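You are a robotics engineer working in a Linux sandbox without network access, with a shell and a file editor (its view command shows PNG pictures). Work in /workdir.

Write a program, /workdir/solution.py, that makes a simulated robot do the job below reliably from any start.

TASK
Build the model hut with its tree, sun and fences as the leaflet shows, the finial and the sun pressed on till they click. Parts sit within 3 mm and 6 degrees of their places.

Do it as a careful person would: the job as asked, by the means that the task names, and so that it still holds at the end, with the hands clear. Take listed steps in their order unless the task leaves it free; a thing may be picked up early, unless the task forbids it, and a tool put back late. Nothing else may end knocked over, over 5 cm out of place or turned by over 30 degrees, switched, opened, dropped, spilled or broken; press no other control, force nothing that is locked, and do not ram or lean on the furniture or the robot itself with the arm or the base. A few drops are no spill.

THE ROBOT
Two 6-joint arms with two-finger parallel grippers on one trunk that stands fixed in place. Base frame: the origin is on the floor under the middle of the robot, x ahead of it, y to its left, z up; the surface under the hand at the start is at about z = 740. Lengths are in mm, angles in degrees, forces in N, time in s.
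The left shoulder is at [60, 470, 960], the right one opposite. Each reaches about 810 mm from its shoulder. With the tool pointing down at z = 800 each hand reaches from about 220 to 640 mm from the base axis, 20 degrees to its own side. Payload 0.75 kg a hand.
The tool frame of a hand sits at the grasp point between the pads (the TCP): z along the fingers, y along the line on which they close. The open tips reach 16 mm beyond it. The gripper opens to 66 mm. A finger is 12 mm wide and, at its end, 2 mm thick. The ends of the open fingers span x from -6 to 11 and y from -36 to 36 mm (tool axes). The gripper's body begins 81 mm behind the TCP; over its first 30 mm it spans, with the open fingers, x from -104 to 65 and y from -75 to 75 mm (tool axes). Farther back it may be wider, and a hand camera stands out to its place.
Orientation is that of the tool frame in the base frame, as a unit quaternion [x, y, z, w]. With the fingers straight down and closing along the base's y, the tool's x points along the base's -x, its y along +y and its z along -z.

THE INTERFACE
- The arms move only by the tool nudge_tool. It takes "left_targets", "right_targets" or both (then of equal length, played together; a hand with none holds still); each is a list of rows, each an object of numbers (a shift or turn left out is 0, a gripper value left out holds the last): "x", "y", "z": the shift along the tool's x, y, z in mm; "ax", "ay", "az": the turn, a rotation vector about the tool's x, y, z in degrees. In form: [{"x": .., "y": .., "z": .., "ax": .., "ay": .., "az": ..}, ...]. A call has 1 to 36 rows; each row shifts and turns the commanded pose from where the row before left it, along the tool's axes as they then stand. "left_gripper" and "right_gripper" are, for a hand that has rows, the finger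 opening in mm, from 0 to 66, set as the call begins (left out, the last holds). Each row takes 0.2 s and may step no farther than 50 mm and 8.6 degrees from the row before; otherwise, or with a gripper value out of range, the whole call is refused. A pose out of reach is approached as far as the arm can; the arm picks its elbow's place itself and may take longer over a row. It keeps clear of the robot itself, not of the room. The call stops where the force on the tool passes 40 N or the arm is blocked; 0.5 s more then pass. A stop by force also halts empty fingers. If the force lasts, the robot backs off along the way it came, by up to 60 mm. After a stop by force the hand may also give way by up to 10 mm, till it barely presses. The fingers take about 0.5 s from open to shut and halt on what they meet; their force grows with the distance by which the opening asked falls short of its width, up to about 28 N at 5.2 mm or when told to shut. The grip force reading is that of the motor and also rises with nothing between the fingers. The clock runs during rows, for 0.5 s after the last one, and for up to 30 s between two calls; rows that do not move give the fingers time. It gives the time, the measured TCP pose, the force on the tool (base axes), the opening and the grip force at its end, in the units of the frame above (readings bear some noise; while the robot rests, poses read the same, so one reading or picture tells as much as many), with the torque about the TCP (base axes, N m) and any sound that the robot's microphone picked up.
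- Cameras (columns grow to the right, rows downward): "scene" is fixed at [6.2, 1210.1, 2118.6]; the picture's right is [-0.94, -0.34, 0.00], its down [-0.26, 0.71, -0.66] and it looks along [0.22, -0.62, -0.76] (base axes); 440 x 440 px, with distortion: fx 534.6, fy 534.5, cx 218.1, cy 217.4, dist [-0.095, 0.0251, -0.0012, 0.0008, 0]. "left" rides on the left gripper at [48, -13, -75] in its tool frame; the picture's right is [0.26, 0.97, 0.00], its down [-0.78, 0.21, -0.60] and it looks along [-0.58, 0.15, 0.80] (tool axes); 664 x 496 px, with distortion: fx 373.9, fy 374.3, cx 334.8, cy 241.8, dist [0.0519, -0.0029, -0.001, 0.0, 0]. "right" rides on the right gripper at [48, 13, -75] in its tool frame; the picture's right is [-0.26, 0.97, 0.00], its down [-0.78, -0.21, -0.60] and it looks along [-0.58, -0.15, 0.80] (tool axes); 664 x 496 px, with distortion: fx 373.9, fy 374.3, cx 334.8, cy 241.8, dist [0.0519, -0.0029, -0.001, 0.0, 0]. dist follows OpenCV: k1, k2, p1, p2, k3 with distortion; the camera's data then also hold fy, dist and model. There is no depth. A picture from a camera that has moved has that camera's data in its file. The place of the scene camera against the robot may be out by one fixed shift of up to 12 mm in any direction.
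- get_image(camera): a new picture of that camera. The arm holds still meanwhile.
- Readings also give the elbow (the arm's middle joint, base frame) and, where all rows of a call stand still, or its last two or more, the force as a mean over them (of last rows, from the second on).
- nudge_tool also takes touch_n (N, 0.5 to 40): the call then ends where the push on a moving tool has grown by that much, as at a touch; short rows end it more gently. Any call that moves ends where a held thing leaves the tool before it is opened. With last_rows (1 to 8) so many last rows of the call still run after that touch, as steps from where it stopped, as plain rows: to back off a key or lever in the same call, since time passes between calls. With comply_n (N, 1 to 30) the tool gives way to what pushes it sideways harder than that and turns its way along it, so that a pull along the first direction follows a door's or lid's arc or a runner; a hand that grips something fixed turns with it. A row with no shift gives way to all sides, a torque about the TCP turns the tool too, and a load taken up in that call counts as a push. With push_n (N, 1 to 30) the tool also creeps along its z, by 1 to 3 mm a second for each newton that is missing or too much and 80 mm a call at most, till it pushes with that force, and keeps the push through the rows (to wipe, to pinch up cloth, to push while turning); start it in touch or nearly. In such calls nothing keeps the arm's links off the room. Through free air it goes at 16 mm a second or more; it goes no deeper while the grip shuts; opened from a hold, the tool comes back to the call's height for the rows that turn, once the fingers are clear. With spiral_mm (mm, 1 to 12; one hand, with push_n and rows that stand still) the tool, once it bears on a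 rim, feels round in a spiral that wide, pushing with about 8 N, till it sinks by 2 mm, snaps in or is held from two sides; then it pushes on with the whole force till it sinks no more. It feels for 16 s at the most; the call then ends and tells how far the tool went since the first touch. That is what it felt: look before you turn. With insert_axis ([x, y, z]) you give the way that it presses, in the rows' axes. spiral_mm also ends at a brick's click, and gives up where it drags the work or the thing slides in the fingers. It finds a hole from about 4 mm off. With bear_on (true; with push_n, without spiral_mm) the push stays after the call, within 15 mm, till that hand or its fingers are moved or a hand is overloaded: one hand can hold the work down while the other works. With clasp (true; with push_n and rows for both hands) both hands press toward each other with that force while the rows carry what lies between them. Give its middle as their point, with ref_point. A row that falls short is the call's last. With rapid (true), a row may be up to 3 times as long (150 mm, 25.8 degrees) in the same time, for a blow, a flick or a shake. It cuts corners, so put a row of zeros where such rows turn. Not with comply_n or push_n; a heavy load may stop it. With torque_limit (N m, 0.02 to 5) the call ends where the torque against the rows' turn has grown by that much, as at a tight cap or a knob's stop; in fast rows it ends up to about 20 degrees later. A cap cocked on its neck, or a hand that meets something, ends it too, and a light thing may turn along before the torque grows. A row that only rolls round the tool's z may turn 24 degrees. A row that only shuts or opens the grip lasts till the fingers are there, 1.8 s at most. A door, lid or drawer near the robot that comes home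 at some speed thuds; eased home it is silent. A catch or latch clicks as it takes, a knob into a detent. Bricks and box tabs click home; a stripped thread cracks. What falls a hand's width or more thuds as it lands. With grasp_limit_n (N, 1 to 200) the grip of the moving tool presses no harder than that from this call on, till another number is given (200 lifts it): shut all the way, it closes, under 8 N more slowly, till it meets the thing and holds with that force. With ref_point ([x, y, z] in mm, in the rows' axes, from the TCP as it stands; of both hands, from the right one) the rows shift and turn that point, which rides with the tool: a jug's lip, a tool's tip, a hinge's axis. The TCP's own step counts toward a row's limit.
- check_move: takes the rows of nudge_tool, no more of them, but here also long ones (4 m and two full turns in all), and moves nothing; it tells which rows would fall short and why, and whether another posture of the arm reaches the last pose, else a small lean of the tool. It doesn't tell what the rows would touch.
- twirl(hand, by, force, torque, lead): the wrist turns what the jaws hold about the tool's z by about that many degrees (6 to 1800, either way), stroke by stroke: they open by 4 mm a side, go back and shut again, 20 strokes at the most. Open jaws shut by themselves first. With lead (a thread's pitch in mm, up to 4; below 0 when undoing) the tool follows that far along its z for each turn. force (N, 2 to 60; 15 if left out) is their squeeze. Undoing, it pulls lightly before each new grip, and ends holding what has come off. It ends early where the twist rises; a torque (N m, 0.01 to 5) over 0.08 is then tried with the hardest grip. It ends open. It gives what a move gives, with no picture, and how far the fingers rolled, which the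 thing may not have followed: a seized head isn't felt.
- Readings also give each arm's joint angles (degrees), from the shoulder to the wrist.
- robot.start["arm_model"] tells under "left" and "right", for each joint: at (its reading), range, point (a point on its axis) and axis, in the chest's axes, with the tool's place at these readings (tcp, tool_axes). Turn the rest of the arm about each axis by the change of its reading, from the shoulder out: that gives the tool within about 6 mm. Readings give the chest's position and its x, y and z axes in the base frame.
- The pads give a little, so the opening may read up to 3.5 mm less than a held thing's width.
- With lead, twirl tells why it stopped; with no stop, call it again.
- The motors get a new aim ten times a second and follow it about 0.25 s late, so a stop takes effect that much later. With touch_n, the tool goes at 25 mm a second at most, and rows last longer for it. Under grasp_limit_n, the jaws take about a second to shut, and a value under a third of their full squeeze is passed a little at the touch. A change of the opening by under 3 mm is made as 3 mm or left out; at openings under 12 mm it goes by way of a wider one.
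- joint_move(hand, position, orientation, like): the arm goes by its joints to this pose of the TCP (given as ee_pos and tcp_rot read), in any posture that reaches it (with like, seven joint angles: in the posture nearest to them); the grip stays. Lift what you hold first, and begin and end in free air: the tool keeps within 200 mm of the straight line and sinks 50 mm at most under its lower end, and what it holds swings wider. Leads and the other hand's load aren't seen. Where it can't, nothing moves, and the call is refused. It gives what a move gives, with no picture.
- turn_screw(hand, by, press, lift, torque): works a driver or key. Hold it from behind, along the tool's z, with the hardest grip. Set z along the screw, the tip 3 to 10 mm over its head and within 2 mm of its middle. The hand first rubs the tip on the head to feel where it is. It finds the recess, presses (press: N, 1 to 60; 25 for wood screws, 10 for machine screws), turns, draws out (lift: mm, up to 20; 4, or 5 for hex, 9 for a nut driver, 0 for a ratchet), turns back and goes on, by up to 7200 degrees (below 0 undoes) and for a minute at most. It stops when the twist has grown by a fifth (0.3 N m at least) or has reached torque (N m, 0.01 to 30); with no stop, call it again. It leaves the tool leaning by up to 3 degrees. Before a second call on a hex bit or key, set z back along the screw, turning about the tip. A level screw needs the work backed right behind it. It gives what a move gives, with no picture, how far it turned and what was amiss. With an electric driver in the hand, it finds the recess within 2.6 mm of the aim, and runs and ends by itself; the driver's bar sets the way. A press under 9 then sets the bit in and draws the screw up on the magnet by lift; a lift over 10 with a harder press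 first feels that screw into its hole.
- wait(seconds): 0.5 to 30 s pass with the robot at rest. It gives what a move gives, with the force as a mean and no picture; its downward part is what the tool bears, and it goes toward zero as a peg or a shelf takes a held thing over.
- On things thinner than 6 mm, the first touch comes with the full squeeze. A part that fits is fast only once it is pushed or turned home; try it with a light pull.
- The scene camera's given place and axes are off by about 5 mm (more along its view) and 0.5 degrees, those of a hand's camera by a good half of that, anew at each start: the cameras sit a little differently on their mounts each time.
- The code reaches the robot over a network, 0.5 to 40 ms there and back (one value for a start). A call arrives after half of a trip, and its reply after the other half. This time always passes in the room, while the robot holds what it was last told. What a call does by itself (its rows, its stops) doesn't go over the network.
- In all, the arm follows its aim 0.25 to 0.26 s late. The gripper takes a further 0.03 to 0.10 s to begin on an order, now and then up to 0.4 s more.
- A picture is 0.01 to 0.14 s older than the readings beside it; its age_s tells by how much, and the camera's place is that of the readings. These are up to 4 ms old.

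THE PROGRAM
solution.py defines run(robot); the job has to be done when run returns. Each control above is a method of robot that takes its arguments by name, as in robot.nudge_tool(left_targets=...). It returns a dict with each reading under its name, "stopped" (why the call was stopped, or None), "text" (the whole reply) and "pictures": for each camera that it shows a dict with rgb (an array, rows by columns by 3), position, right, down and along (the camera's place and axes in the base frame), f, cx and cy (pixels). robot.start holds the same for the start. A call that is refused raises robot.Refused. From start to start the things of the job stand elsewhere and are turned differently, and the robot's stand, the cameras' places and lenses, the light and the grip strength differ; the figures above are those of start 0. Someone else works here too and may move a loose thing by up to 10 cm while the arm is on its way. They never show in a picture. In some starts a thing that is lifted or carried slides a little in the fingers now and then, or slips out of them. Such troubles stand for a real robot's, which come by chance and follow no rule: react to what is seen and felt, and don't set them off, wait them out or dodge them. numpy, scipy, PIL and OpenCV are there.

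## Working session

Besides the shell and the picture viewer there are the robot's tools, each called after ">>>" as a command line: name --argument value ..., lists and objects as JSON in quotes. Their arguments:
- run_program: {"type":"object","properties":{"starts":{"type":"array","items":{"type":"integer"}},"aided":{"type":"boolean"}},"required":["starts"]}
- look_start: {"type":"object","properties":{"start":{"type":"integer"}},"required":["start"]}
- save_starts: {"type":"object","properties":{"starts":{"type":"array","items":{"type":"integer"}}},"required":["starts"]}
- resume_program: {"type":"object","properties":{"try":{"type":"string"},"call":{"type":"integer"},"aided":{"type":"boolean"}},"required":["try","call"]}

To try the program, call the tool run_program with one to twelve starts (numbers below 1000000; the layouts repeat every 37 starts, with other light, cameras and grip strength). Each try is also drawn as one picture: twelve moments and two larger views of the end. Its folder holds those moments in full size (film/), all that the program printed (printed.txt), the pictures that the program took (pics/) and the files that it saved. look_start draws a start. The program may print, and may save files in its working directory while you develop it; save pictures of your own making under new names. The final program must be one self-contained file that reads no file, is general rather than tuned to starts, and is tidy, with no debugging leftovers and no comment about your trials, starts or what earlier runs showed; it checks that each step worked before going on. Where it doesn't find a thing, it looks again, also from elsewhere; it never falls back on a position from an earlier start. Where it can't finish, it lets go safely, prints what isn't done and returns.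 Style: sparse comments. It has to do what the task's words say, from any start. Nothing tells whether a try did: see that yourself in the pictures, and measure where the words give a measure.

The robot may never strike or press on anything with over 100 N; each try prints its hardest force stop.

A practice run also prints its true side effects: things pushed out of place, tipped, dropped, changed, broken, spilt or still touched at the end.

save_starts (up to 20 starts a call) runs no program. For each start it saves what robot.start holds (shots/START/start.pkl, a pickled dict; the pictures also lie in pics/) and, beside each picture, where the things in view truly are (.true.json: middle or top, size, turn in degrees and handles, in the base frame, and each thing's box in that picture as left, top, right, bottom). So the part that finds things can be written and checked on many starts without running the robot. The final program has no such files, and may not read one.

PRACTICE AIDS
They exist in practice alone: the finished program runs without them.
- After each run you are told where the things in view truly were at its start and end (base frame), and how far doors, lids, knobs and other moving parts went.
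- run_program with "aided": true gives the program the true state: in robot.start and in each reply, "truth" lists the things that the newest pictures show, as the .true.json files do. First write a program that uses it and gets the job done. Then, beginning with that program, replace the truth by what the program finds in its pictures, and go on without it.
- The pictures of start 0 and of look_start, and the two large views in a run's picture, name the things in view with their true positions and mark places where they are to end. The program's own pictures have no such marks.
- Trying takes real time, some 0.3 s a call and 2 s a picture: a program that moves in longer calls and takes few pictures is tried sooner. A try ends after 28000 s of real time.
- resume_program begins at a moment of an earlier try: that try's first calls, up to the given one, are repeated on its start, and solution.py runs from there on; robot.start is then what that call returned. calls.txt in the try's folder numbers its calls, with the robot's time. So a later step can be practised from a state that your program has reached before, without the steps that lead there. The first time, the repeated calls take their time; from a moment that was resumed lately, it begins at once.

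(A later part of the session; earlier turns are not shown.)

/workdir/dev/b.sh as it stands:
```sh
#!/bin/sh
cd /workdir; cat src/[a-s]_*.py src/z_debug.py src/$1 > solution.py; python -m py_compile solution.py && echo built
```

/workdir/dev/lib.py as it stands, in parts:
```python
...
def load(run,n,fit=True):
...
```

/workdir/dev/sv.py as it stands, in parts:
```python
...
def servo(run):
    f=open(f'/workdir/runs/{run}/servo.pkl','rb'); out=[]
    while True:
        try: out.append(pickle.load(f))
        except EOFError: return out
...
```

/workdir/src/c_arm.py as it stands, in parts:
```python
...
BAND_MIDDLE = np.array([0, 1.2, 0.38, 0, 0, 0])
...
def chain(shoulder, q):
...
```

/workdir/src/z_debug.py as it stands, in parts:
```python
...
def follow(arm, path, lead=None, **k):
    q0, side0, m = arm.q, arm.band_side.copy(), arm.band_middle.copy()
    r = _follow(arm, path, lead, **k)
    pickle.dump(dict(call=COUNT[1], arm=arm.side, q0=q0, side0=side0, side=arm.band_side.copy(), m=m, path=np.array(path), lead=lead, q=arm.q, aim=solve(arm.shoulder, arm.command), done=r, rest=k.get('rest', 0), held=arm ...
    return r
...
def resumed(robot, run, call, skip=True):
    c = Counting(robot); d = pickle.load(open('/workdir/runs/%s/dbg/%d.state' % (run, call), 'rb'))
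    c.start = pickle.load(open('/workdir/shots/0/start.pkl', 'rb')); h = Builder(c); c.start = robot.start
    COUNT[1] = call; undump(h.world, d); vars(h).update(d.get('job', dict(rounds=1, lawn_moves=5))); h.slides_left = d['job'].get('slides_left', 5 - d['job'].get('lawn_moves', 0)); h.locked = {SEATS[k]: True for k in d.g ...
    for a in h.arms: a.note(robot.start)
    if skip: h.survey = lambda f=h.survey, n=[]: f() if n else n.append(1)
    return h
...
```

```bash
cd /workdir; for r in runs/041_*; do echo "== $r $(grep -c 'ENTER.*False' $r/log.txt) failed entries: $(grep 'ENTER.*False' $r/log.txt | awk '{print $4}' | tr '\n' ' ')"; grep -E "TROUBLE|INSPECT|PUT|LOCK False|RECHECK.*False" $r/log.txt | cut -c1-200; done; awk '/TAKE small crown/{f=1} f{print} /TAKE sun/{exit}' runs/041_start77/log.txt | grep -v "   pic\|    at" | cut -c1-190 | head -70
```

```text
== runs/041_start74 3 failed entries: fin fen fen 
 920 1822 INSPECT pos:0.12 pos:0.20 pos:0.18 pos:0.16 pw:0.17 pw:0.15 dw:0.30 ww:0.13 lr:0.54 mr:0.66 sr:0.30 fin:0.55 pol:0.26 tru:0.14 lc:0.13 sc:0.15 sun:0.47 fen:0.13 fen:0.18
== runs/041_start75 1 failed entries: fen 
 581  992 TROUBLE the small crown is not where it was | close_on < take < fill pic 146
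 809 1477 INSPECT pos:0.06 pos:0.24 pos:0.12 pos:0.15 pw:0.40 pw:0.19 dw:0.30 ww:0.16 lr:0.53 mr:0.64 sr:0.34 fin:0.36 pol:0.40 tru:0.14 lc:0.18 sc:0.15 sun:0.39 fen:0.20 fen:0.12
== runs/041_start76 0 failed entries: 
  66  247 TROUBLE the lawn did not follow the hand | slide_lawn < bring_lawn pic 24
 807 1507 INSPECT pos:0.20 pos:0.25 pos:0.09 pos:0.18 pw:0.32 pw:0.24 dw:0.24 ww:0.41 lr:0.37 mr:0.52 sr:0.51 fin:0.53 pol:0.36 tru:0.14 lc:0.19 sc:0.19 sun:0.52 fen:0.10 fen:0.22
== runs/041_start77 19 failed entries: sc sc sc sc sc sc sc sc sc sc sc sc sc sc sc sc sc sc fen 
 783 1302 TROUBLE the small crown does not go in | mate < fill pic 191
 809 1362 PUT AWAY small crown
1153 1955 INSPECT pos:0.12 pos:0.12 pos:0.24 pos:0.14 pw:0.11 pw:0.17 dw:0.24 ww:0.28 lr:0.46 mr:0.56 sr:0.59 fin:0.62 pol:0.26 tru:0.44 lc:0.10 sc:0.30 sun:0.51 fen:0.13 fen:0.12
== runs/041_start78 2 failed entries: mr fen 
 348  604 TROUBLE the medium roof slipped out of the fingers | checked < reaches < travel < mate < fill pic 90
 869 1647 INSPECT pos:0.17 pos:0.28 pos:0.24 pos:0.25 pw:0.22 pw:0.60 dw:0.36 ww:0.32 lr:0.41 mr:0.62 sr:0.51 fin:0.45 pol:0.27 tru:0.10 lc:0.17 sc:0.29 sun:0.47 fen:0.15 fen:0.04
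== runs/041_start79 5 failed entries: pos pos fen fen fen 
 919 1827 INSPECT pos:0.13 pos:0.13 pos:0.11 pos:0.20 pw:0.20 pw:0.23 dw:0.32 ww:0.25 lr:0.60 mr:0.69 sr:0.48 fin:0.36 pol:0.34 tru:0.19 lc:0.20 sc:0.27 sun:0.50 fen:0.19 fen:0.07
== runs/041_start80 0 failed entries: 
 848 1841 INSPECT pos:0.17 pos:0.59 pos:0.15 pos:0.07 pw:0.14 pw:0.45 dw:0.26 ww:0.37 lr:0.34 mr:0.61 sr:0.57 fin:0.62 pol:0.32 tru:0.08 lc:0.21 sc:0.14 sun:0.48 fen:0.05 fen:0.11
== runs/041_start81 3 failed entries: pos pos fen 
 859 1844 INSPECT pos:0.13 pos:0.23 pos:0.12 pos:0.10 pw:0.16 pw:0.36 dw:0.27 ww:0.26 lr:0.41 mr:0.54 sr:0.31 fin:0.48 pol:0.40 tru:0.17 lc:0.20 sc:0.27 sun:0.51 fen:0.18 fen:0.09
== runs/041_start82 0 failed entries: 
 788 1438 INSPECT pos:0.16 pos:0.18 pos:0.17 pos:0.11 pw:0.28 pw:0.43 dw:0.32 ww:0.29 lr:0.72 mr:0.72 sr:0.35 fin:0.46 pol:0.33 tru:0.10 lc:0.17 sc:0.24 sun:0.51 fen:0.16 fen:0.13
== runs/041_start83 0 failed entries: 
 340  646 TROUBLE the medium roof slipped out of the fingers | checked < take < fill pic 88
 715 1332 INSPECT pos:0.18 pos:0.19 pos:0.06 pos:0.15 pw:0.63 pw:0.27 dw:0.28 ww:0.23 lr:0.38 mr:0.60 sr:0.44 fin:0.65 pol:0.27 tru:0.10 lc:0.15 sc:0.20 sun:0.49 fen:0.22 fen:0.08
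== runs/041_start84 1 failed entries: pos 
 906 1786 INSPECT pos:0.24 pos:0.23 pos:0.16 pos:0.11 pw:0.21 pw:0.17 dw:0.23 ww:0.23 lr:0.71 mr:0.79 sr:0.35 fin:0.46 pol:0.46 tru:0.15 lc:0.17 sc:0.23 sun:0.55 fen:0.21 fen:0.08
== runs/041_start85 1 failed entries: mr 
 601 1207 TROUBLE the large crown is not where it was | close_on < take < fill pic 162
 652 1311 TROUBLE the large crown is not where it was | close_on < take < fill pic 182
 716 1459 TROUBLE the small crown is not where it was | close_on < take < fill pic 204
 944 1928 INSPECT pos:0.13 pos:0.19 pos:0.17 pos:0.21 pw:0.46 pw:0.16 dw:0.29 ww:0.18 lr:0.49 mr:0.65 sr:0.38 fin:0.38 pol:0.29 tru:0.11 lc:0.17 sc:0.23 sun:0.44 fen:0.13 fen:0.16
 621 1096 TAKE small crown right cost 5.4 lean 40 [ 0.  0. 13.] 42 58 58 from [ 669.6 -168.3  739.8] yaw -0 tilt 0.1 to [514.  92. 850.] pic 150
 631 1106  closed 40.7 32.8 [-0.61 -0.   -0.46 -0.13 -0.12 -0.32]
 633 1108  held 40.7 [-1.74 -0.08 -0.71  0.08 -1.18 -0.49]
 637 1119  sight 0.92 hold [ -9.6    0.06 -15.49] rel [ 5.12 -4.11 34.92 -2.18  0.41  0.02] seat [0.36 0.29 0.29] pic 153
 648 1132  sight 0.90 hold [ -9.52   0.02 -15.98] rel [ 9.35  5.75 53.32  2.36 -2.01  0.01] seat [0.29 0.13 0.19] pic 155
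 648 1132  ENTER sc False [0.71 0.71] [0 0] [ 9.35  5.75 53.32  2.36 -2.01  0.01]
 652 1138  sight 0.93 hold [ -9.26  -0.04 -16.34] rel [ 6.37  5.24 62.46  2.85 -2.12  0.02] seat [0.32 0.09 0.19] pic 157
 663 1151  sight 0.96 hold [ -9.24  -0.1  -16.16] rel [ 5.58  5.04 43.72  1.69 -1.54  0.  ] seat [0.38 0.02 0.15] pic 159
 663 1151  ENTER sc False [0.71 0.71] [0 0] [ 5.58  5.04 43.72  1.69 -1.54  0.  ]
 667 1156  sight 0.96 hold [ -9.26  -0.12 -16.27] rel [ 6.16  4.71 52.82  1.9  -1.8   0.  ] seat [0.34 0.24 0.22] pic 161
 678 1169  sight 0.94 hold [ -9.24  -0.12 -16.2 ] rel [ 6.09  6.27 59.53  2.46 -1.94  0.01] seat [0.39 0.09 0.24] pic 163
 678 1169  ENTER sc False [0.71 0.71] [0 0] [ 6.09  6.27 59.53  2.46 -1.94  0.01]
 682 1174  sight 0.96 hold [ -9.16  -0.13 -16.29] rel [ 5.98  6.19 64.18  2.59 -1.89  0.01] seat [ 0.46 -0.05  0.24] pic 165
 693 1189  sight 0.93 hold [ -9.17  -0.14 -16.24] rel [ 6.68  6.44 66.91  2.69 -2.3   0.01] seat [ 0.47 -0.12  0.22] pic 167
 693 1189  ENTER sc False [0.71 0.71] [0 0] [ 6.68  6.44 66.91  2.69 -2.3   0.01]
 697 1194  sight 0.96 hold [ -9.15  -0.15 -16.41] rel [ 6.92  7.24 63.42  2.94 -2.36  0.01] seat [ 0.43 -0.21  0.19] pic 169
 708 1206  sight 0.94 hold [ -9.07  -0.12 -16.23] rel [ 7.66  6.27 59.    2.6  -2.18  0.01] seat [ 0.42 -0.47  0.15] pic 171
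 708 1206  ENTER sc False [0.71 0.71] [0 0] [ 7.66  6.27 59.    2.6  -2.18  0.01]
 712 1211  sight 0.97 hold [ -9.24  -0.14 -16.25] rel [ 6.06  7.2  65.02  2.53 -1.99  0.01] seat [ 0.44 -0.54  0.11] pic 173
 723 1223  sight 0.92 hold [ -9.06  -0.15 -16.36] rel [ 6.38  6.47 55.62  2.71 -2.07  0.01] seat [0.19 0.1  0.22] pic 175
 723 1223  ENTER sc False [0.71 0.71] [0 0] [ 6.38  6.47 55.62  2.71 -2.07  0.01]
 727 1229  sight 0.95 hold [ -9.24  -0.15 -16.34] rel [ 7.44  6.94 65.61  2.75 -2.2   0.01] seat [ 0.27 -0.15  0.25] pic 177
 738 1243  sight 0.95 hold [ -9.11  -0.14 -16.34] rel [ 6.12  5.72 49.66  2.54 -1.91  0.01] seat [0.15 0.28 0.34] pic 179
 738 1243  ENTER sc False [0.71 0.71] [0 0] [ 6.12  5.72 49.66  2.54 -1.91  0.01]
 742 1249  sight 0.96 hold [ -9.03  -0.14 -16.41] rel [ 5.06  5.77 58.57  2.43 -1.67  0.01] seat [0.06 0.3  0.36] pic 181
 753 1263  sight 0.94 hold [ -9.17  -0.13 -16.34] rel [ 6.47  7.06 57.42  2.33 -1.9   0.01] seat [0.13 0.32 0.41] pic 183
 753 1263  ENTER sc False [0.71 0.71] [0 0] [ 6.47  7.06 57.42  2.33 -1.9   0.01]
 757 1268  sight 0.94 hold [ -8.86  -0.16 -16.44] rel [ 6.75  7.84 68.69  3.21 -2.61  0.02] seat [0.13 0.32 0.44] pic 185
 768 1281  sight 0.88 hold [ -9.44  -0.11 -16.17] rel [ 7.19  8.54 72.8   2.54 -1.92  0.01] seat [0.28 0.28 0.41] pic 187
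 768 1281  ENTER sc False [0.71 0.71] [0 0] [ 7.19  8.54 72.8   2.54 -1.92  0.01]
 772 1288  sight 0.93 hold [ -9.13  -0.12 -16.49] rel [ 6.6   7.76 68.67  2.91 -2.36  0.01] seat [0.25 0.19 0.38] pic 189
 783 1302  sight 0.91 hold [ -9.14  -0.13 -16.46] rel [ 5.63  8.4  74.99  3.12 -2.47  0.02] seat [0.21 0.01 0.35] pic 191
 783 1302  ENTER sc False [0.71 0.71] [0 0] [ 5.63  8.4  74.99  3.12 -2.47  0.02]
 783 1302 TROUBLE the small crown does not go in | mate < fill pic 191
 783 1302    CHECKPOINT trouble1 call 783
 783 1302 SURVEY 2 pic 192
 809 1362 PUT AWAY small crown
 816 1380     lower True [1.08 0.85 2.37] [-6.9, -4.2, 4.2]
 819 1383  set down
 819 1383    CHECKPOINT seat15 call 819
 819 1384 TAKE small crown right cost 4.2 lean 50 [ 0.  0. 13.] 42 58 58 from [ 384.3 -149.1  758.1] yaw 150 tilt 0.1 to [514.  93. 851.] pic 207
 829 1396  closed 40.3 32.7 [ 1.26  0.14  1.43  0.77 -0.49 -1.13]
 831 1399  held 40.3 [ 0.96  0.03  1.95  0.68 -0.3  -0.77]
 836 1415  sight 0.95 hold [-13.6   -0.3  -17.06] rel [11.18  0.32 49.82  0.87 -1.54 -0.01] seat [-0.2  -0.02  0.45] pic 210
 847 1426  sight 0.85 hold [-13.81  -0.23 -16.73] rel [ 4.02  1.64 27.03  0.83 -0.59 -0.  ] seat [-0.08  0.14  0.49] pic 212
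 847 1426  ENTER sc False [0.71 0.71] [0 0] [ 4.02  1.64 27.03  0.83 -0.59 -0.  ]
 851 1431  sight 0.93 hold [-13.84  -0.22 -16.72] rel [ 3.87  1.81 50.75  1.51 -1.28 -0.01] seat [-0.04  0.17  0.52] pic 214
 862 1443  sight 0.86 hold [-13.67  -0.2  -16.83] rel [ 4.74  2.24 22.37  1.31 -1.01 -0.01] seat [-0.15  0.15  0.56] pic 216
 862 1443  ENTER sc False [0.71 0.71] [0 0] [ 4.74  2.24 22.37  1.31 -1.01 -0.01]
 866 1447  sight 0.91 hold [-13.92  -0.21 -16.88] rel [ 5.22  2.11 47.06  0.76 -1.14 -0.01] seat [-0.11  0.01  0.53] pic 218
 878 1461  sight 0.90 hold [-13.66  -0.22 -16.77] rel [ 3.16  2.81 20.12  1.7  -1.04 -0.01] seat [-0.15  0.04  0.51] pic 220
 878 1461  ENTER sc False [0.71 0.71] [0 0] [ 3.16  2.81 20.12  1.7  -1.04 -0.01]
 882 1465  sight 0.93 hold [-13.66  -0.24 -16.85] rel [ 3.55  1.76 45.48  0.96 -0.82 -0.01] seat [-0.16  0.04  0.54] pic 222
 893 1478  sight 0.89 hold [-13.76  -0.21 -16.76] rel [ 4.32  2.7  26.64  1.4  -1.07 -0.01] seat [-0.19  0.17  0.5 ] pic 224
 893 1478  ENTER sc False [0.71 0.71] [0 0] [ 4.32  2.7  26.64  1.4  -1.07 -0.01]
 897 1484  sight 0.93 hold [-13.84  -0.18 -16.87] rel [ 2.27  1.99 38.24  0.57  0.01  0.  ] seat [-0.18  0.15  0.47] pic 226
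 909 1495  sight 0.86 hold [-13.54  -0.23 -16.87] rel [ 3.35  2.76 25.78  1.63 -0.93 -0.01] seat [-0.22  0.08  0.48] pic 228
 909 1495  ENTER sc False [0.71 0.71] [0 0] [ 3.35  2.76 25.78  1.63 -0.93 -0.01]
 913 1499  sight 0.94 hold [-13.89  -0.17 -16.8 ] rel [ 3.25  1.24 40.03  0.02 -0.14 -0.  ] seat [-0.17  0.02  0.54] pic 230
 924 1510  sight 0.82 hold [-13.66  -0.17 -16.81] rel [ 2.26  0.74 15.35  0.86 -0.52 -0.  ] seat [-0.21 -0.2   0.57] pic 232
 924 1510  ENTER sc False [0.71 0.71] [0 0] [ 2.26  0.74 15.35  0.86 -0.52 -0.  ]
 928 1514  sight 0.92 hold [-13.86  -0.15 -16.83] rel [ 2.98 -0.34 42.24  0.24 -0.64 -0.  ] seat [-0.24  0.13  0.6 ] pic 234
 939 1524  sight 0.82 hold [-13.76  -0.15 -16.73] rel [ 3.19  0.83 22.96  1.03 -0.79 -0.01] seat [-0.17  0.05  0.59] pic 236
 939 1524  ENTER sc False [0.71 0.71] [0 0] [ 3.19  0.83 22.96  1.03 -0.79 -0.01]
 943 1527  sight 0.92 hold [-13.88  -0.13 -16.92] rel [ 3.2   1.32 40.63  0.39 -0.44 -0.  ] seat [-0.15  0.1   0.6 ] pic 238
 955 1540  sight 0.75 hold [-13.75  -0.15 -16.74] rel [ 2.27  1.73 17.14  0.88 -0.72 -0.  ] seat [-0.16  0.05  0.62] pic 240
 955 1540  ENTER sc False [0.71 0.71] [0 0] [ 2.27  1.73 17.14  0.88 -0.72 -0.  ]
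 959 1545  sight 0.89 hold [-13.94  -0.13 -16.86] rel [ 1.4   1.26 43.46  0.57 -0.74 -0.  ] seat [-0.06  0.07  0.62] pic 242
 972 1563  ENTER sc True [0.71 0.71] [0 0] [ 0.62  0.61  0.32 -0.05  0.11 -0.  ]
 976 1568 GAUGE small crown 0.94 [ 0.43 -0.06  0.08 -0.2  -0.11  0.  ] misfit 0.27 pic 244
```

```bash
cd /workdir/dev; cat sv.py; python sv.py 041_start77 622 668 | cut -c1-250; awk '$1>=633 && $1<=652' ../runs/041_start77/log.txt | grep "    at\|REPLY" | cut -c1-250
```

```text
from lib import *
def servo(run):
    f=open(f'/workdir/runs/{run}/servo.pkl','rb'); out=[]
    while True:
        try: out.append(pickle.load(f))
        except EOFError: return out
if __name__=='__main__':
    for s in servo(sys.argv[1]):
        if int(sys.argv[2])<=s['call']<=int(sys.argv[3]):
            print(s['call'],s['arm'][0],'tgt',s['path'][-1],'q-tgt',s['q']-s['path'][-1],'q-aim',s['q']-s['aim'],'m',s['m'][1:3],'side',s['side'][1:3],s['lead'] is not None,s['F'])
622 l tgt [ -1.59 -22.16 112.33   1.58  89.98  -5.  ] q-tgt [-0.19 -2.04  0.33  0.25  0.07 -1.11] q-aim [-0.7   0.52  1.17 -0.04 -0.81 -0.52] m [1.43 1.22] side [-1.  1.] False [6.9, -0.8, 2.8]
623 r tgt [ 22.01  55.92  60.23  31.4   27.64 -45.21] q-tgt [-0.13 -0.03  0.37  0.91  0.31 -0.31] q-aim [-1.98 -1.18 -1.4   0.41  0.39  0.82] m [-0.02 -1.39] side [1. 1.] False [-0.7, -1.0, 2.9]
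625 r tgt [ 22.1   56.67  60.24  32.1   26.83 -46.05] q-tgt [ 0.11  0.04 -0.49 -0.58  0.47  0.86] q-aim [-2.04 -1.13 -1.23 -0.19  0.77  1.48] m [-0.04 -1.13] side [ 1. -1.] False [-11.3, -4.4, 3.7]
626 r tgt [ 22.1   56.67  60.24  32.1   26.83 -46.05] q-tgt [ 0.08  0.05 -0.34  0.04  0.31  0.13] q-aim [-1.75 -0.44 -2.08 -0.08  0.82  1.43] m [-0.02 -1.35] side [0.41 1.  ] False [4.5, 2.0, 0.7]
627 r tgt [ 22.1   56.67  60.24  32.1   26.83 -46.05] q-tgt [-0.    0.08  0.57  0.57 -0.55 -0.57] q-aim [-1.77  0.61 -1.32  0.56  0.1   0.79] m [-0.  -1.5] side [-0.47  1.  ] False [8.6, 4.2, -1.9]
628 r tgt [ 22.1   59.55  59.56  34.38  24.99 -48.63] q-tgt [-0.02  0.06 -0.15  0.59 -0.01 -0.2 ] q-aim [-1.8  -1.03 -1.    0.74  0.39  0.9 ] m [ 0.03 -1.25] side [ 1. -1.] False [-10.2, -2.8, 5.6]
629 r tgt [ 22.1   59.92  59.44  34.66  24.78 -48.94] q-tgt [-0.06  0.11 -0.27 -0.08  0.05 -0.3 ] q-aim [-1.9  -0.95 -1.4   0.59  0.45  0.71] m [ 0.06 -1.31] side [ 1.   -0.48] False [-9.4, -3.1, 3.0]
630 r tgt [ 22.1   59.92  59.44  34.66  24.78 -48.94] q-tgt [-0.02  0.11 -0.14 -0.4   0.01  0.66] q-aim [-2.04  1.2  -1.96  0.07  0.43  1.24] m [ 0.11 -1.44] side [-0.87  1.  ] False [12.6, 4.1, -4.7]
632 r tgt [ 22.03  55.01  60.79  31.61  27.69 -45.21] q-tgt [ 0.02  0.23  0.53 -0.2  -0.29  0.35] q-aim [-2.    1.51 -1.36  0.26 -0.25  1.22] m [ 0.16 -1.5 ] side [-1.  1.] False [12.4, 4.6, -6.3]
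634 r tgt [52.62 58.78 31.96 -4.97 48.33  9.61] q-tgt [-0.36  2.87 -5.69 -0.82  3.34 -1.13] q-aim [-2.46  2.06 -7.21 -0.51  3.55 -0.01] m [ 0.32 -1.13] side [1. 1.] False [0.8, 1.0, 1.8]
635 l tgt [-21.48  36.23  72.59 -39.57  72.24  62.63] q-tgt [ 0.09  0.89  0.1   0.46 -0.27  0.48] q-aim [-0.26 -0.24  1.94  0.6  -0.72 -0.  ] m [0.   1.46] side [ 1. -1.] False [-9.5, 4.4, 1.1]
638 r tgt [52.52 58.31 36.82 -5.25 42.47  9.31] q-tgt [-0.22  0.04 -2.97 -0.2  -0.06  0.19] q-aim [-2.37  3.49 -4.98 -0.72  2.13  0.52] m [ 2.33 -1.62] side [-1.  1.] False [14.5, 18.1, -2.0]
639 r tgt [52.52 58.31 36.82 -5.25 42.47  9.31] q-tgt [-0.15 -0.15 -2.87 -0.58  0.37  0.18] q-aim [-2.3   2.49 -4.87 -1.25  2.25  0.94] m [ 2.36 -1.62] side [-0.25  1.  ] False [-3.6, -6.3, -2.6]
640 r tgt [52.52 58.44 37.14 -5.29 42.02  9.37] q-tgt [-0.15 -0.07 -2.88  0.03  0.13 -0.13] q-aim [-2.3   1.09 -4.89 -0.89  2.32  0.71] m [ 2.29 -1.62] side [1. 1.] False [3.7, 5.4, 1.6]
641 r tgt [52.52 58.44 37.14 -5.29 42.02  9.37] q-tgt [-0.16  0.01 -3.84  0.02  0.48 -0.13] q-aim [-2.31  1.14 -5.84 -0.82  2.66  0.36] m [ 2.26 -1.62] side [1. 1.] False [0.6, 1.1, 2.8]
642 r tgt [52.52 58.44 37.14 -5.29 42.02  9.37] q-tgt [-0.29  0.33 -2.98  0.29  0.11 -0.57] q-aim [-2.44  1.61 -4.98 -0.49  2.3  -0.14] m [ 2.26 -1.62] side [0.87 1.  ] False [6.1, 9.1, 1.6]
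643 r tgt [52.52 58.44 37.14 -5.29 42.02  9.37] q-tgt [-0.27 -0.21 -2.8  -0.34 -0.06  0.16] q-aim [-2.42  3.32 -4.81 -0.85  2.13  0.33] m [ 2.41 -1.62] side [-1.  1.] False [14.5, 17.7, -1.3]
644 r tgt [52.52 58.44 37.14 -5.29 42.02  9.37] q-tgt [-0.27 -0.16 -3.87  0.37  0.81 -0.25] q-aim [-2.42  1.03 -5.88 -0.55  2.7   0.29] m [ 2.31 -1.62] side [1. 1.] False [-0.9, -1.6, 1.8]
645 r tgt [52.52 58.71 37.75 -5.38 41.14  9.49] q-tgt [-0.3  -0.   -3.4  -0.06  0.6   0.27] q-aim [-2.45  1.12 -5.4  -0.55  2.78  0.4 ] m [ 2.25 -1.62] side [1. 1.] True [-10.9, -13.7, -0.5]
646 r tgt [52.52 57.94 35.55 -5.1  44.1   9.1 ] q-tgt [-0.2   0.25 -3.58 -0.43  0.22  0.61] q-aim [-2.35  1.55 -5.59 -1.06  2.41  0.83] m [ 2.25 -1.62] side [0.84 1.  ] True [4.1, 4.9, 1.7]
649 r tgt [52.27 58.55 36.46 -5.86 39.42 10.26] q-tgt [ 0.06  0.48 -3.1  -0.92  0.22  0.79] q-aim [-2.09  1.6  -5.11 -1.42  2.41  0.92] m [ 2.25 -1.62] side [1. 1.] False [5.7, 7.2, 1.0]
650 r tgt [52.49 57.35 35.47 -4.99 44.66  9.14] q-tgt [-0.2  -0.76 -2.11  0.24 -0.3  -0.07] q-aim [-2.31  2.95 -4.12 -1.16  1.51  0.91] m [ 2.58 -1.62] side [-1.  1.] False [13.1, 16.1, -1.9]
653 r tgt [52.52 58.06 37.18 -5.21 42.56  9.65] q-tgt [-0.21 -0.31 -2.46 -0.03 -0.06  0.21] q-aim [-2.36  0.61 -4.47 -1.01  1.92  0.84] m [ 2.05 -1.62] side [1. 1.] False [-8.2, -11.2, -0.7]
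654 r tgt [52.52 58.06 37.18 -5.21 42.56  9.65] q-tgt [-0.2   0.42 -2.93  0.26  0.55 -0.58] q-aim [-2.35  1.21 -4.94 -0.8   2.25  0.44] m [ 1.91 -1.62] side [1. 1.] False [-8.8, -12.2, -0.2]
655 r tgt [52.52 58.18 37.51 -5.25 42.1   9.71] q-tgt [-0.12 -0.06 -2.36 -0.25 -0.49  0.43] q-aim [-2.27  3.17 -4.37 -1.12  1.7   0.89] m [ 2.1  -1.62] side [-1.  1.] False [7.9, 11.7, -2.1]
656 r tgt [52.52 58.18 37.51 -5.25 42.1   9.71] q-tgt [-0.11 -0.01 -3.28  0.2   0.75 -0.32] q-aim [-2.26  1.69 -5.29 -1.05  2.33  0.64] m [ 2.08 -1.62] side [0.33 1.  ] False [6.0, 7.5, 2.0]
657 r tgt [52.52 58.18 37.51 -5.25 42.1   9.71] q-tgt [-0.12 -0.06 -3.63  0.13  0.42 -0.16] q-aim [-2.27  1.5  -5.64 -0.76  2.61  0.35] m [ 2.07 -1.62] side [0.46 1.  ] False [3.6, 5.9, 2.3]
658 r tgt [52.52 58.18 37.51 -5.25 42.1   9.71] q-tgt [-0.12  0.03 -3.65  0.06  0.22 -0.16] q-aim [-2.27  0.95 -5.66 -0.77  2.41  0.28] m [ 2.04 -1.62] side [1. 1.] False [0.8, 0.9, 3.4]
659 r tgt [52.52 58.18 37.51 -5.25 42.1   9.71] q-tgt [-0.1   0.04 -3.38  0.17  0.16 -0.14] q-aim [-2.25  1.51 -5.38 -0.64  2.35  0.23] m [ 2.06 -1.62] side [0.52 1.  ] False [-0.8, 0.9, -0.3]
660 r tgt [52.52 58.46 38.11 -5.34 41.22  9.83] q-tgt [-0.14  0.27 -4.08 -0.31  0.66  0.4 ] q-aim [-2.29  1.22 -6.09 -1.04  2.85  0.7 ] m [ 2.07 -1.62] side [1. 1.] True [1.4, 2.3, 2.9]
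661 r tgt [52.51 57.64 35.68 -5.04 44.47  9.41] q-tgt [-0.09  0.59 -2.47 -0.12 -0.34  0.11] q-aim [-2.24  1.83 -4.48 -0.99  1.85  0.52] m [ 2.07 -1.62] side [0.74 1.  ] True [1.6, 0.8, -0.8]
664 r tgt [52.4  58.33 36.38 -5.33 40.82  9.76] q-tgt [-0.09  0.09 -3.49  0.25  0.32 -0.09] q-aim [-2.24  1.04 -5.5  -0.48  2.51  0.21] m [ 2.07 -1.62] side [1. 1.] False [1.8, 2.8, 2.8]
665 r tgt [52.45 57.53 34.99 -4.73 45.26  9.11] q-tgt [-0.13  0.47 -2.96 -0.07  0.08 -0.13] q-aim [-2.28  3.71 -4.97 -0.95  1.89  0.44] m [ 2.11 -1.62] side [-1.  1.] False [5.3, 6.3, -2.6]
668 r tgt [52.49 58.42 36.42 -4.9  43.03  9.49] q-tgt [-0.14  0.17 -3.48 -0.31  0.03  0.51] q-aim [-2.29  1.37 -5.48 -1.08  2.22  0.72] m [ 2.33 -1.62] side [1. 1.] False [4.3, 4.1, 1.3]
 638 1121     at [ 8.64  5.65 42.05  2.29 -1.94  0.01] err [ 8.64  5.65 22.25] F [14.5, 18.1, -2.0]
 639 1122     at [ 8.05  4.46 42.66  1.78 -2.03 -0.  ] err [ 8.05  4.46 22.86] F [-3.6, -6.3, -2.6]
 640 1123     at [ 7.18  6.12 39.25  2.16 -1.8   0.01] err [ 7.18  6.12 22.45] F [3.7, 5.4, 1.6]
 641 1124     at [ 8.54  7.4  44.73  2.57 -2.14  0.01] err [ 8.54  7.4  27.93] F [0.6, 1.1, 2.8]
 642 1125     at [ 7.96  5.22 34.86  1.9  -1.62  0.  ] err [ 7.96  5.22 18.06] F [6.1, 9.1, 1.6]
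 643 1126     at [ 9.39  4.91 40.95  2.25 -2.12  0.  ] err [ 9.39  4.91 24.15] F [14.5, 17.7, -1.3]
 644 1127     at [ 8.5   6.53 46.13  2.62 -1.85  0.02] err [ 8.5   6.53 29.33] F [-0.9, -1.6, 1.8]
 645 1128     at [ 9.13  5.09 35.16  2.27 -1.68  0.01] err [ 9.13  5.09 24.36] F [-10.9, -13.7, -0.5]
 646 1129     at [ 9.19  5.65 53.84  2.44 -2.01  0.01] err [ 9.19  5.65 23.68] F [4.1, 4.9, 1.7]
```

```bash
cd /workdir/dev; python - <<'EOF'
from sv import *
S=[s for s in servo('041_start77') if s['arm']=='right']
last=0
for i,s in enumerate(S):
    d=(s['q']-s['aim'])[0]
    if s['lead'] is None and abs(d-last)>0.8:
        for t in S[max(0,i-3):i+2]: print(t['call'],len(t['path']),t['done'],'tgt',t['path'][-1],'q-aim',t['q']-t['aim'],t['held'])
        print()
    if s['lead'] is None: last=d
EOF
grep REPLY ../runs/041_start77/log.txt | cut -c1-400; grep -n joint_move ../runs/041_start77/calls.txt; cat sv3.py
```

```text
2 14 True tgt [  0.   -22.54 112.57   0.    89.97   0.  ] q-aim [ 0.61  1.5  -0.42  0.01  0.13  0.84] None
17 14 True tgt [58.02 18.4  77.48 -0.94 74.16  5.4 ] q-aim [-0.38 -0.02  0.52  0.15  0.61 -0.2 ] None
19 10 True tgt [66.56 23.7  85.61 -7.96 46.6  63.  ] q-aim [-0.27  0.15  0.34  0.22  0.06 -0.13] None

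470 5 True tgt [59.02 43.2  53.15  1.8  59.78 -1.72] q-aim [-0.07  0.6  -0.36 -0.25  0.42  0.22] finial
472 6 True tgt [58.99 42.3  48.32  1.77 65.39 -1.57] q-aim [ 0.05  2.96  0.7   0.02  0.01 -0.32] None
475 22 True tgt [ -0.9  -23.49 113.24   0.06  87.95  -0.4 ] q-aim [ 0.19  0.04 -0.19 -0.15  0.59  0.19] None
478 57 True tgt [  81.45   32.7   100.47 -114.6    51.95 -138.28] q-aim [-2.47 -0.58 -1.61  0.    1.   -1.56] None
496 21 True tgt [ -0.91 -23.44 113.24   0.02  87.95  -0.34] q-aim [-3.31 -0.74  0.76  1.87 -1.18 -0.92] None

472 6 True tgt [58.99 42.3  48.32  1.77 65.39 -1.57] q-aim [ 0.05  2.96  0.7   0.02  0.01 -0.32] None
475 22 True tgt [ -0.9  -23.49 113.24   0.06  87.95  -0.4 ] q-aim [ 0.19  0.04 -0.19 -0.15  0.59  0.19] None
478 57 True tgt [  81.45   32.7   100.47 -114.6    51.95 -138.28] q-aim [-2.47 -0.58 -1.61  0.    1.   -1.56] None
496 21 True tgt [ -0.91 -23.44 113.24   0.02  87.95  -0.34] q-aim [-3.31 -0.74  0.76  1.87 -1.18 -0.92] None
508 16 True tgt [ 41.84  45.18  83.56  63.92  73.59 -50.11] q-aim [-2.24 -1.32 -1.37 -0.43 -0.18  1.  ] None

475 22 True tgt [ -0.9  -23.49 113.24   0.06  87.95  -0.4 ] q-aim [ 0.19  0.04 -0.19 -0.15  0.59  0.19] None
478 57 True tgt [  81.45   32.7   100.47 -114.6    51.95 -138.28] q-aim [-2.47 -0.58 -1.61  0.    1.   -1.56] None
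496 21 True tgt [ -0.91 -23.44 113.24   0.02  87.95  -0.34] q-aim [-3.31 -0.74  0.76  1.87 -1.18 -0.92] None
508 16 True tgt [ 41.84  45.18  83.56  63.92  73.59 -50.11] q-aim [-2.24 -1.32 -1.37 -0.43 -0.18  1.  ] None
525 17 True tgt [ 17.68  14.12 106.55   0.21  47.04   0.21] q-aim [-2.05 -1.67  0.05  1.29 -0.5   0.22] None

538 4 True tgt [63.15 36.65 81.82  0.48 49.44  3.27] q-aim [-2.33 -0.73 -2.48 -1.64  0.82  1.55] trunk
539 5 True tgt [63.15 36.89 81.92  0.48 49.1   3.27] q-aim [-2.33 -0.84 -2.47 -1.74  0.73  1.66] trunk
541 13 True tgt [62.81 30.39 76.69  0.42 60.05  3.42] q-aim [-2.03  1.27 -0.86 -1.42 -0.21  1.09] None
543 16 True tgt [ -0.99 -23.56 113.33   0.06  87.89  -0.49] q-aim [-3.2  -0.69  0.72  1.95 -1.12 -0.42] None
556 17 True tgt [ 29.48  58.6   51.99  56.09  73.13 -40.25] q-aim [-2.26 -0.37 -2.53  0.34  0.31  1.49] None

539 5 True tgt [63.15 36.89 81.92  0.48 49.1   3.27] q-aim [-2.33 -0.84 -2.47 -1.74  0.73  1.66] trunk
541 13 True tgt [62.81 30.39 76.69  0.42 60.05  3.42] q-aim [-2.03  1.27 -0.86 -1.42 -0.21  1.09] None
543 16 True tgt [ -0.99 -23.56 113.33   0.06  87.89  -0.49] q-aim [-3.2  -0.69  0.72  1.95 -1.12 -0.42] None
556 17 True tgt [ 29.48  58.6   51.99  56.09  73.13 -40.25] q-aim [-2.26 -0.37 -2.53  0.34  0.31  1.49] None
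571 20 True tgt [17.32 36.83 84.4   0.25 56.44 -0.14] q-aim [-1.92 -1.54 -0.59  1.58  0.19 -0.16] None

585 1 True tgt [ 48.79  30.69 101.92   0.36  45.05   4.77] q-aim [-2.17  0.93 -1.76 -0.34  0.38  0.42] large crown
586 4 True tgt [ 48.79  31.4  101.99   0.36  44.27   4.77] q-aim [-2.12 -1.57 -1.74 -0.77  0.76  1.35] large crown
588 5 True tgt [ 48.83  27.85 101.48   0.03  47.95   5.48] q-aim [-2.22  0.98 -1.2  -0.59 -0.02  1.04] None
590 14 True tgt [ -0.95 -23.61 113.36   0.12  87.87  -0.47] q-aim [-3.36 -0.51  0.73  2.   -1.14 -0.55] None
603 18 True tgt [ 43.64  41.9   61.21  28.79  48.04 -28.11] q-aim [-2.26 -0.81 -1.73 -1.26  0.28  1.63] None

586 4 True tgt [ 48.79  31.4  101.99   0.36  44.27   4.77] q-aim [-2.12 -1.57 -1.74 -0.77  0.76  1.35] large crown
588 5 True tgt [ 48.83  27.85 101.48   0.03  47.95   5.48] q-aim [-2.22  0.98 -1.2  -0.59 -0.02  1.04] None
590 14 True tgt [ -0.95 -23.61 113.36   0.12  87.87  -0.47] q-aim [-3.36 -0.51  0.73  2.   -1.14 -0.55] None
603 18 True tgt [ 43.64  41.9   61.21  28.79  48.04 -28.11] q-aim [-2.26 -0.81 -1.73 -1.26  0.28  1.63] None
623 14 True tgt [ 22.01  55.92  60.23  31.4   27.64 -45.21] q-aim [-1.98 -1.18 -1.4   0.41  0.39  0.82] None

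780 5 True tgt [52.45 58.32 38.51 -5.59 40.78 10.39] q-aim [-2.16  2.24 -7.43 -0.88  3.36  0.57] small crown
781 5 True tgt [52.54 57.14 35.   -5.23 45.46  9.9 ] q-aim [-2.08  2.65 -6.24 -0.88  2.94  0.49] small crown
784 25 True tgt [ -0.89 -23.64 113.48   0.07  87.8   -0.34] q-aim [-2.89 -1.06  1.17  2.07 -1.54 -0.13] small crown
798 16 True tgt [ 58.9    8.27  89.26   0.02  71.24 -10.46] q-aim [-2.03 -1.21 -0.53 -0.93 -0.16  1.27] small crown
800 15 True tgt [ 70.2   19.46  99.85 -20.38  26.1   82.13] q-aim [-2.02 -0.34 -2.19 -3.19  0.82  2.9 ] small crown

971 2 True tgt [ 44.48  57.98  44.62  40.78  38.   -54.38] q-aim [-1.92 -0.49 -2.46 -1.89  0.46  2.13] small crown
972 5 True tgt [ 44.62  57.69  45.44  42.05  36.74 -55.63] q-aim [-2.13 -0.08 -2.48 -1.82  0.31  1.98] small crown
974 6 True tgt [ 44.61  56.24  42.65  38.92  40.06 -51.42] q-aim [-2.04  2.16 -2.17 -1.52 -0.    1.69] None
977 20 True tgt [ -0.94 -23.68 113.43   0.1   87.85  -0.36] q-aim [-3.64 -1.75  1.8   2.38 -1.47 -1.12] None
993 16 True tgt [ 40.32  39.22  84.4   77.37  83.59 -46.37] q-aim [-2.01 -1.38 -0.84 -0.01 -0.82  0.45] None

972 5 True tgt [ 44.62  57.69  45.44  42.05  36.74 -55.63] q-aim [-2.13 -0.08 -2.48 -1.82  0.31  1.98] small crown
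974 6 True tgt [ 44.61  56.24  42.65  38.92  40.06 -51.42] q-aim [-2.04  2.16 -2.17 -1.52 -0.    1.69] None
977 20 True tgt [ -0.94 -23.68 113.43   0.1   87.85  -0.36] q-aim [-3.64 -1.75  1.8   2.38 -1.47 -1.12] None
993 16 True tgt [ 40.32  39.22  84.4   77.37  83.59 -46.37] q-aim [-2.01 -1.38 -0.84 -0.01 -0.82  0.45] None
1023 6 True tgt [ 50.48  29.13 101.14  92.13  55.37 -58.88] q-aim [-1.87  1.04 -1.57 -0.3  -1.3   0.22] None

977 20 True tgt [ -0.94 -23.68 113.43   0.1   87.85  -0.36] q-aim [-3.64 -1.75  1.8   2.38 -1.47 -1.12] None
993 16 True tgt [ 40.32  39.22  84.4   77.37  83.59 -46.37] q-aim [-2.01 -1.38 -0.84 -0.01 -0.82  0.45] None
1023 6 True tgt [ 50.48  29.13 101.14  92.13  55.37 -58.88] q-aim [-1.87  1.04 -1.57 -0.3  -1.3   0.22] None
1039 17 True tgt [ -0.94 -23.65 113.48   0.06  87.84  -0.52] q-aim [-3.37 -1.69  1.54  2.32 -1.24 -1.11] None
1061 20 True tgt [ 65.73  31.62  89.62 -10.13  38.04  27.64] q-aim [-1.74 -0.45 -1.75 -2.6   0.81  2.57] None

993 16 True tgt [ 40.32  39.22  84.4   77.37  83.59 -46.37] q-aim [-2.01 -1.38 -0.84 -0.01 -0.82  0.45] None
1023 6 True tgt [ 50.48  29.13 101.14  92.13  55.37 -58.88] q-aim [-1.87  1.04 -1.57 -0.3  -1.3   0.22] None
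1039 17 True tgt [ -0.94 -23.65 113.48   0.06  87.84  -0.52] q-aim [-3.37 -1.69  1.54  2.32 -1.24 -1.11] None
1061 20 True tgt [ 65.73  31.62  89.62 -10.13  38.04  27.64] q-aim [-1.74 -0.45 -1.75 -2.6   0.81  2.57] None
1063 2 True tgt [ 65.75  32.29  90.1  -10.61  36.71  28.08] q-aim [-1.79  1.86 -2.29 -2.68  0.83  2.55] None

1094 20 True tgt [ 44.39  46.31  70.96  21.15  47.31 -57.99] q-aim [-2.08 -0.93 -1.75 -0.76  0.08  1.33] fence
1095 5 True tgt [ 44.4   47.05  70.33  21.18  47.21 -58.03] q-aim [-2.1  -1.34 -1.8  -0.73  0.08  1.34] fence
1099 6 True tgt [ 44.24  44.03  69.17  20.36  51.31 -56.5 ] q-aim [-2.02  1.47 -1.28 -0.48  0.06  0.79] None
1102 17 True tgt [ -0.94 -23.57 113.34   0.07  87.94  -0.51] q-aim [-3.5  -1.3   1.39  2.46 -1.29 -1.09] None
1113 17 True tgt [ 28.38  53.49  63.46  40.6   98.08 -68.35] q-aim [-2.12 -1.56 -0.56  0.57 -0.71  0.75] None

1095 5 True tgt [ 44.4   47.05  70.33  21.18  47.21 -58.03] q-aim [-2.1  -1.34 -1.8  -0.73  0.08  1.34] fence
1099 6 True tgt [ 44.24  44.03  69.17  20.36  51.31 -56.5 ] q-aim [-2.02  1.47 -1.28 -0.48  0.06  0.79] None
1102 17 True tgt [ -0.94 -23.57 113.34   0.07  87.94  -0.51] q-aim [-3.5  -1.3   1.39  2.46 -1.29 -1.09] None
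1113 17 True tgt [ 28.38  53.49  63.46  40.6   98.08 -68.35] q-aim [-2.12 -1.56 -0.56  0.57 -0.71  0.75] None
1132 17 True tgt [ -0.92 -23.59 113.4    0.04  87.86  -0.44] q-aim [-3.71 -1.2   1.21  2.6  -0.78 -1.09] None

1099 6 True tgt [ 44.24  44.03  69.17  20.36  51.31 -56.5 ] q-aim [-2.02  1.47 -1.28 -0.48  0.06  0.79] None
1102 17 True tgt [ -0.94 -23.57 113.34   0.07  87.94  -0.51] q-aim [-3.5  -1.3   1.39  2.46 -1.29 -1.09] None
1113 17 True tgt [ 28.38  53.49  63.46  40.6   98.08 -68.35] q-aim [-2.12 -1.56 -0.56  0.57 -0.71  0.75] None
1132 17 True tgt [ -0.92 -23.59 113.4    0.04  87.86  -0.44] q-aim [-3.71 -1.2   1.21  2.6  -0.78 -1.09] None
1146 16 True tgt [58.53 34.89 65.21 -2.15 76.76 43.55] q-aim [-2.13 -0.79 -1.28 -0.61  0.08  1.02] None

1102 17 True tgt [ -0.94 -23.57 113.34   0.07  87.94  -0.51] q-aim [-3.5  -1.3   1.39  2.46 -1.29 -1.09] None
1113 17 True tgt [ 28.38  53.49  63.46  40.6   98.08 -68.35] q-aim [-2.12 -1.56 -0.56  0.57 -0.71  0.75] None
1132 17 True tgt [ -0.92 -23.59 113.4    0.04  87.86  -0.44] q-aim [-3.71 -1.2   1.21  2.6  -0.78 -1.09] None
1146 16 True tgt [58.53 34.89 65.21 -2.15 76.76 43.55] q-aim [-2.13 -0.79 -1.28 -0.61  0.08  1.02] None
1148 26 True tgt [ 27.09  45.26  58.41  47.56  67.13 129.72] q-aim [-2.01 -1.41 -0.27  0.73 -0.23  0.07] None

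1148 26 True tgt [ 27.09  45.26  58.41  47.56  67.13 129.72] q-aim [-2.01 -1.41 -0.27  0.73 -0.23  0.07] None
1150 7 True tgt [ 33.35  26.3   92.5   54.28  53.12 120.61] q-aim [-2.06  0.49 -0.28  0.66 -0.92 -0.06] None
1152 17 True tgt [ 72.05  40.38  56.5  -12.26  74.46 140.17] q-aim [-1.95 -0.13 -2.63 -1.68  1.07  1.06] None
1154 21 True tgt [ -0.93 -23.54 113.37   0.02  87.93  -0.44] q-aim [-3.65 -1.46  1.2   2.17 -0.97 -0.98] None

1:1 0.8 s joint_move
3:3 5.1 s joint_move
from sv import *
for run in sorted(glob.glob('/workdir/runs/039_*')):
  run=os.path.basename(run); S=servo(run)
  for side in 'lr':
    sh=np.array([60,470*(1 if side=='l' else -1),960.]); A=[];b=[]; n=0
    for s in S:
        if s['arm'][0]!=side: continue
        if not s['done']: break
        if s['lead'] is not None or not s['rest']: continue
        L=chain(sh,s['q']); J=adjoint(frame(-np.array([400,sh[1]*0.4,900])))@joint_twists(L); Ji=np.linalg.inv(J)
        W=1/np.array([.3,.6,.4,.5,.3,.5])
        A.append(W[:,None]*np.c_[Ji,np.diag(-s['side']/2),np.eye(6)[:,[1,2,4]]]); b.append(W*(s['q']-s['aim'])); n+=1
    A=np.vstack(A);b=np.hstack(b); x=np.linalg.lstsq(A,b,rcond=None)[0]
    m=np.array([s['m'] for s in S if s['arm'][0]==side]); sat=(np.abs(m-BAND_MIDDLE)>1.99).any(1).sum()
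    print(run[4:],side,n,'off',x[:6].round(1),'band',x[6:12].round(1),'mid',x[12:].round(1),'rms %.2f'%np.std(A@x-b),'sat',sat)
```

```bash
cd /workdir/dev; sed -n 473,481p ../runs/041_start77/calls.txt; awk '$1>=474 && $1<=481' ../runs/041_start77/log.txt | grep -v "   pic" | cut -c1-200; python - <<'EOF'
from sv import *
S=servo('041_start77')
s=[s for s in S if s['call']==478][0]; print(s['q0']); print(s['path'][::3].round(0)); 
sh=np.array([60,-470,960.]); print(np.array([chain(sh,q)[6][:3,3] for q in s['path'][::6]]).round())
import collections
for run in sorted(glob.glob('/workdir/runs/04[01]_*')):
    run=os.path.basename(run); S=servo(run); out=[]
    for side in ('left','right'):
        A=[s for s in S if s['arm']==side and s['lead'] is None and s['done']]
        m=np.array([s['m'] for s in A])
        out.append('%s max|m0| %.1f sat %d long %s'%(side[0],np.abs(m[:,0]).max(),(np.abs(m-BAND_MIDDLE)>1.99).any(1).sum(),[len(s['path']) for s in A if len(s['path'])>35]))
    print(run,*out)
EOF
```

```text
473 880.7 s get_image
474 880.7 s get_image
475 887.0 s nudge_tool
476 891.2 s nudge_tool
477 900.9 s nudge_tool
478 905.8 s nudge_tool
479 905.8 s get_image
480 905.9 s get_image
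481 907.3 s nudge_tool
 474  858 GAUGE finial 0.99 [-0.25 -0.86  1.37  0.19 -0.17 -0.  ] misfit 0.95 pic 119
 474  858    CHECKPOINT lock11 call 474
 480  873 GAUGE finial 0.94 [-0.66 -0.22  1.06  0.29 -0.01  0.  ] misfit 0.82 pic 121
 480  873  PRESS left lean 0 24
[ -0.77 -24.1  113.21  -0.21  88.14   0.03]
[[  -1.  -25.  113.   -0.   90.    0.]
 [  -1.  -32.  113.   -0.   96.    0.]
 [   5.  -30.  117.   -5.   96.   -8.]
 [  11.  -27.  122.  -11.   97.  -18.]
 [  17.  -24.  126.  -16.   97.  -28.]
 [  24.  -21.  131.  -22.   97.  -38.]
 [  30.  -18.  136.  -28.   98.  -47.]
 [  37.  -15.  140.  -33.   98.  -57.]
 [  43.  -12.  145.  -39.   98.  -67.]
 [  50.  -10.  150.  -45.   99.  -77.]
 [  56.   -7.  154.  -50.   99.  -87.]
 [  59.   -3.  150.  -56.   95.  -92.]
 [  64.    3.  141.  -66.   88. -101.]
 [  68.   10.  132.  -77.   80. -110.]
 [  73.   16.  123.  -87.   72. -118.]
 [  77.   22.  114.  -97.   65. -127.]
 [  82.   29.  105. -107.   57. -135.]
 [  84.   32.  101. -112.   53. -139.]
 [  82.   32.  101. -114.   53. -139.]]
[[ 294. -474. 1069.]
 [ 250. -472. 1065.]
 [ 230. -475. 1013.]
 [ 214. -487.  982.]
 [ 210. -500.  970.]
 [ 220. -503.  971.]
 [ 308. -381.  959.]
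 [ 350. -176.  952.]
 [ 292.   27.  945.]
 [ 278.   68.  940.]]
040_start45 l max|m0| 0.7 sat 0 long [57] r max|m0| 0.6 sat 1 long [36]
040_start46 l max|m0| 0.6 sat 0 long [39, 50, 38] r max|m0| 0.5 sat 0 long [47, 54]
040_start54 l max|m0| 0.8 sat 0 long [40, 51, 36] r max|m0| 0.7 sat 0 long [42, 38, 45]
040_start66 l max|m0| 0.5 sat 3 long [44, 38, 40, 40, 39] r max|m0| 1.0 sat 0 long [36, 42, 37, 37]
041_start74 l max|m0| 0.4 sat 0 long [37, 40, 43, 42, 52, 37, 41, 59] r max|m0| 0.8 sat 4 long [44, 44, 41, 36, 48, 37]
041_start75 l max|m0| 0.5 sat 1 long [45, 37, 50, 40] r max|m0| 0.3 sat 0 long [70, 36]
041_start76 l max|m0| 0.4 sat 0 long [36, 47, 36, 42] r max|m0| 0.7 sat 1 long [45]
041_start77 l max|m0| 0.8 sat 1 long [40, 46, 42, 42, 59] r max|m0| 2.0 sat 218 long [49, 43, 43, 57, 46, 42]
041_start78 l max|m0| 0.4 sat 0 long [41, 46, 37, 42, 49] r max|m0| 0.4 sat 0 long [49, 49]
041_start79 l max|m0| 0.8 sat 11 long [38, 41, 50, 47, 50, 39] r max|m0| 0.8 sat 4 long [42, 38, 63]
041_start80 l max|m0| 0.6 sat 9 long [41, 41, 56, 39] r max|m0| 0.6 sat 0 long [39, 42, 45, 36]
041_start81 l max|m0| 0.7 sat 1 long [40, 48, 37] r max|m0| 0.4 sat 0 long [39, 59]
041_start82 l max|m0| 0.7 sat 0 long [37, 57, 53, 36, 66] r max|m0| 0.6 sat 0 long [37, 41, 79]
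041_start83 l max|m0| 0.4 sat 0 long [39, 53, 38] r max|m0| 0.4 sat 0 long [44, 55]
041_start84 l max|m0| 0.5 sat 0 long [39, 50, 45, 39, 43, 37, 40, 37, 41, 36] r max|m0| 0.3 sat 0 long [47, 43, 42, 41, 39]
041_start85 l max|m0| 0.5 sat 0 long [39, 43, 37, 45, 57] r max|m0| 0.5 sat 0 long [42, 46, 36, 38, 37, 39]
```

```bash
cd /workdir; cat > src/t_res.py <<'EOF'
def run(robot):
    h = resumed(robot, '041_start77', 474); arm = h.arms[1]
    f = open('/workdir/runs/041_start77/servo.pkl', 'rb'); S = []
    while True:
        try: S.append(pickle.load(f))
        except EOFError: break
    a, b = [s for s in S if s['call'] in (475, 478)]
    arm.command = chain(arm.shoulder, a['aim'])[6]; arm.band_middle = b['m']; arm.band_side = b['side0']
    arm.follow(list(b['path'][:36])); print([l for l in arm.reply['text'].split('\n') if not l.startswith(('left_', 'right_', 'chest'))], arm.reply['stopped'], list(arm.reply), arm.q - b['path'][35])
    arm.follow(list(b['path'][36:]), rest=1); print([l for l in arm.reply['text'].split('\n') if not l.startswith(('left_', 'right_', 'chest'))], arm.q - b['path'][-1])
EOF
dev/b.sh t_res.py
```

```text
built
```

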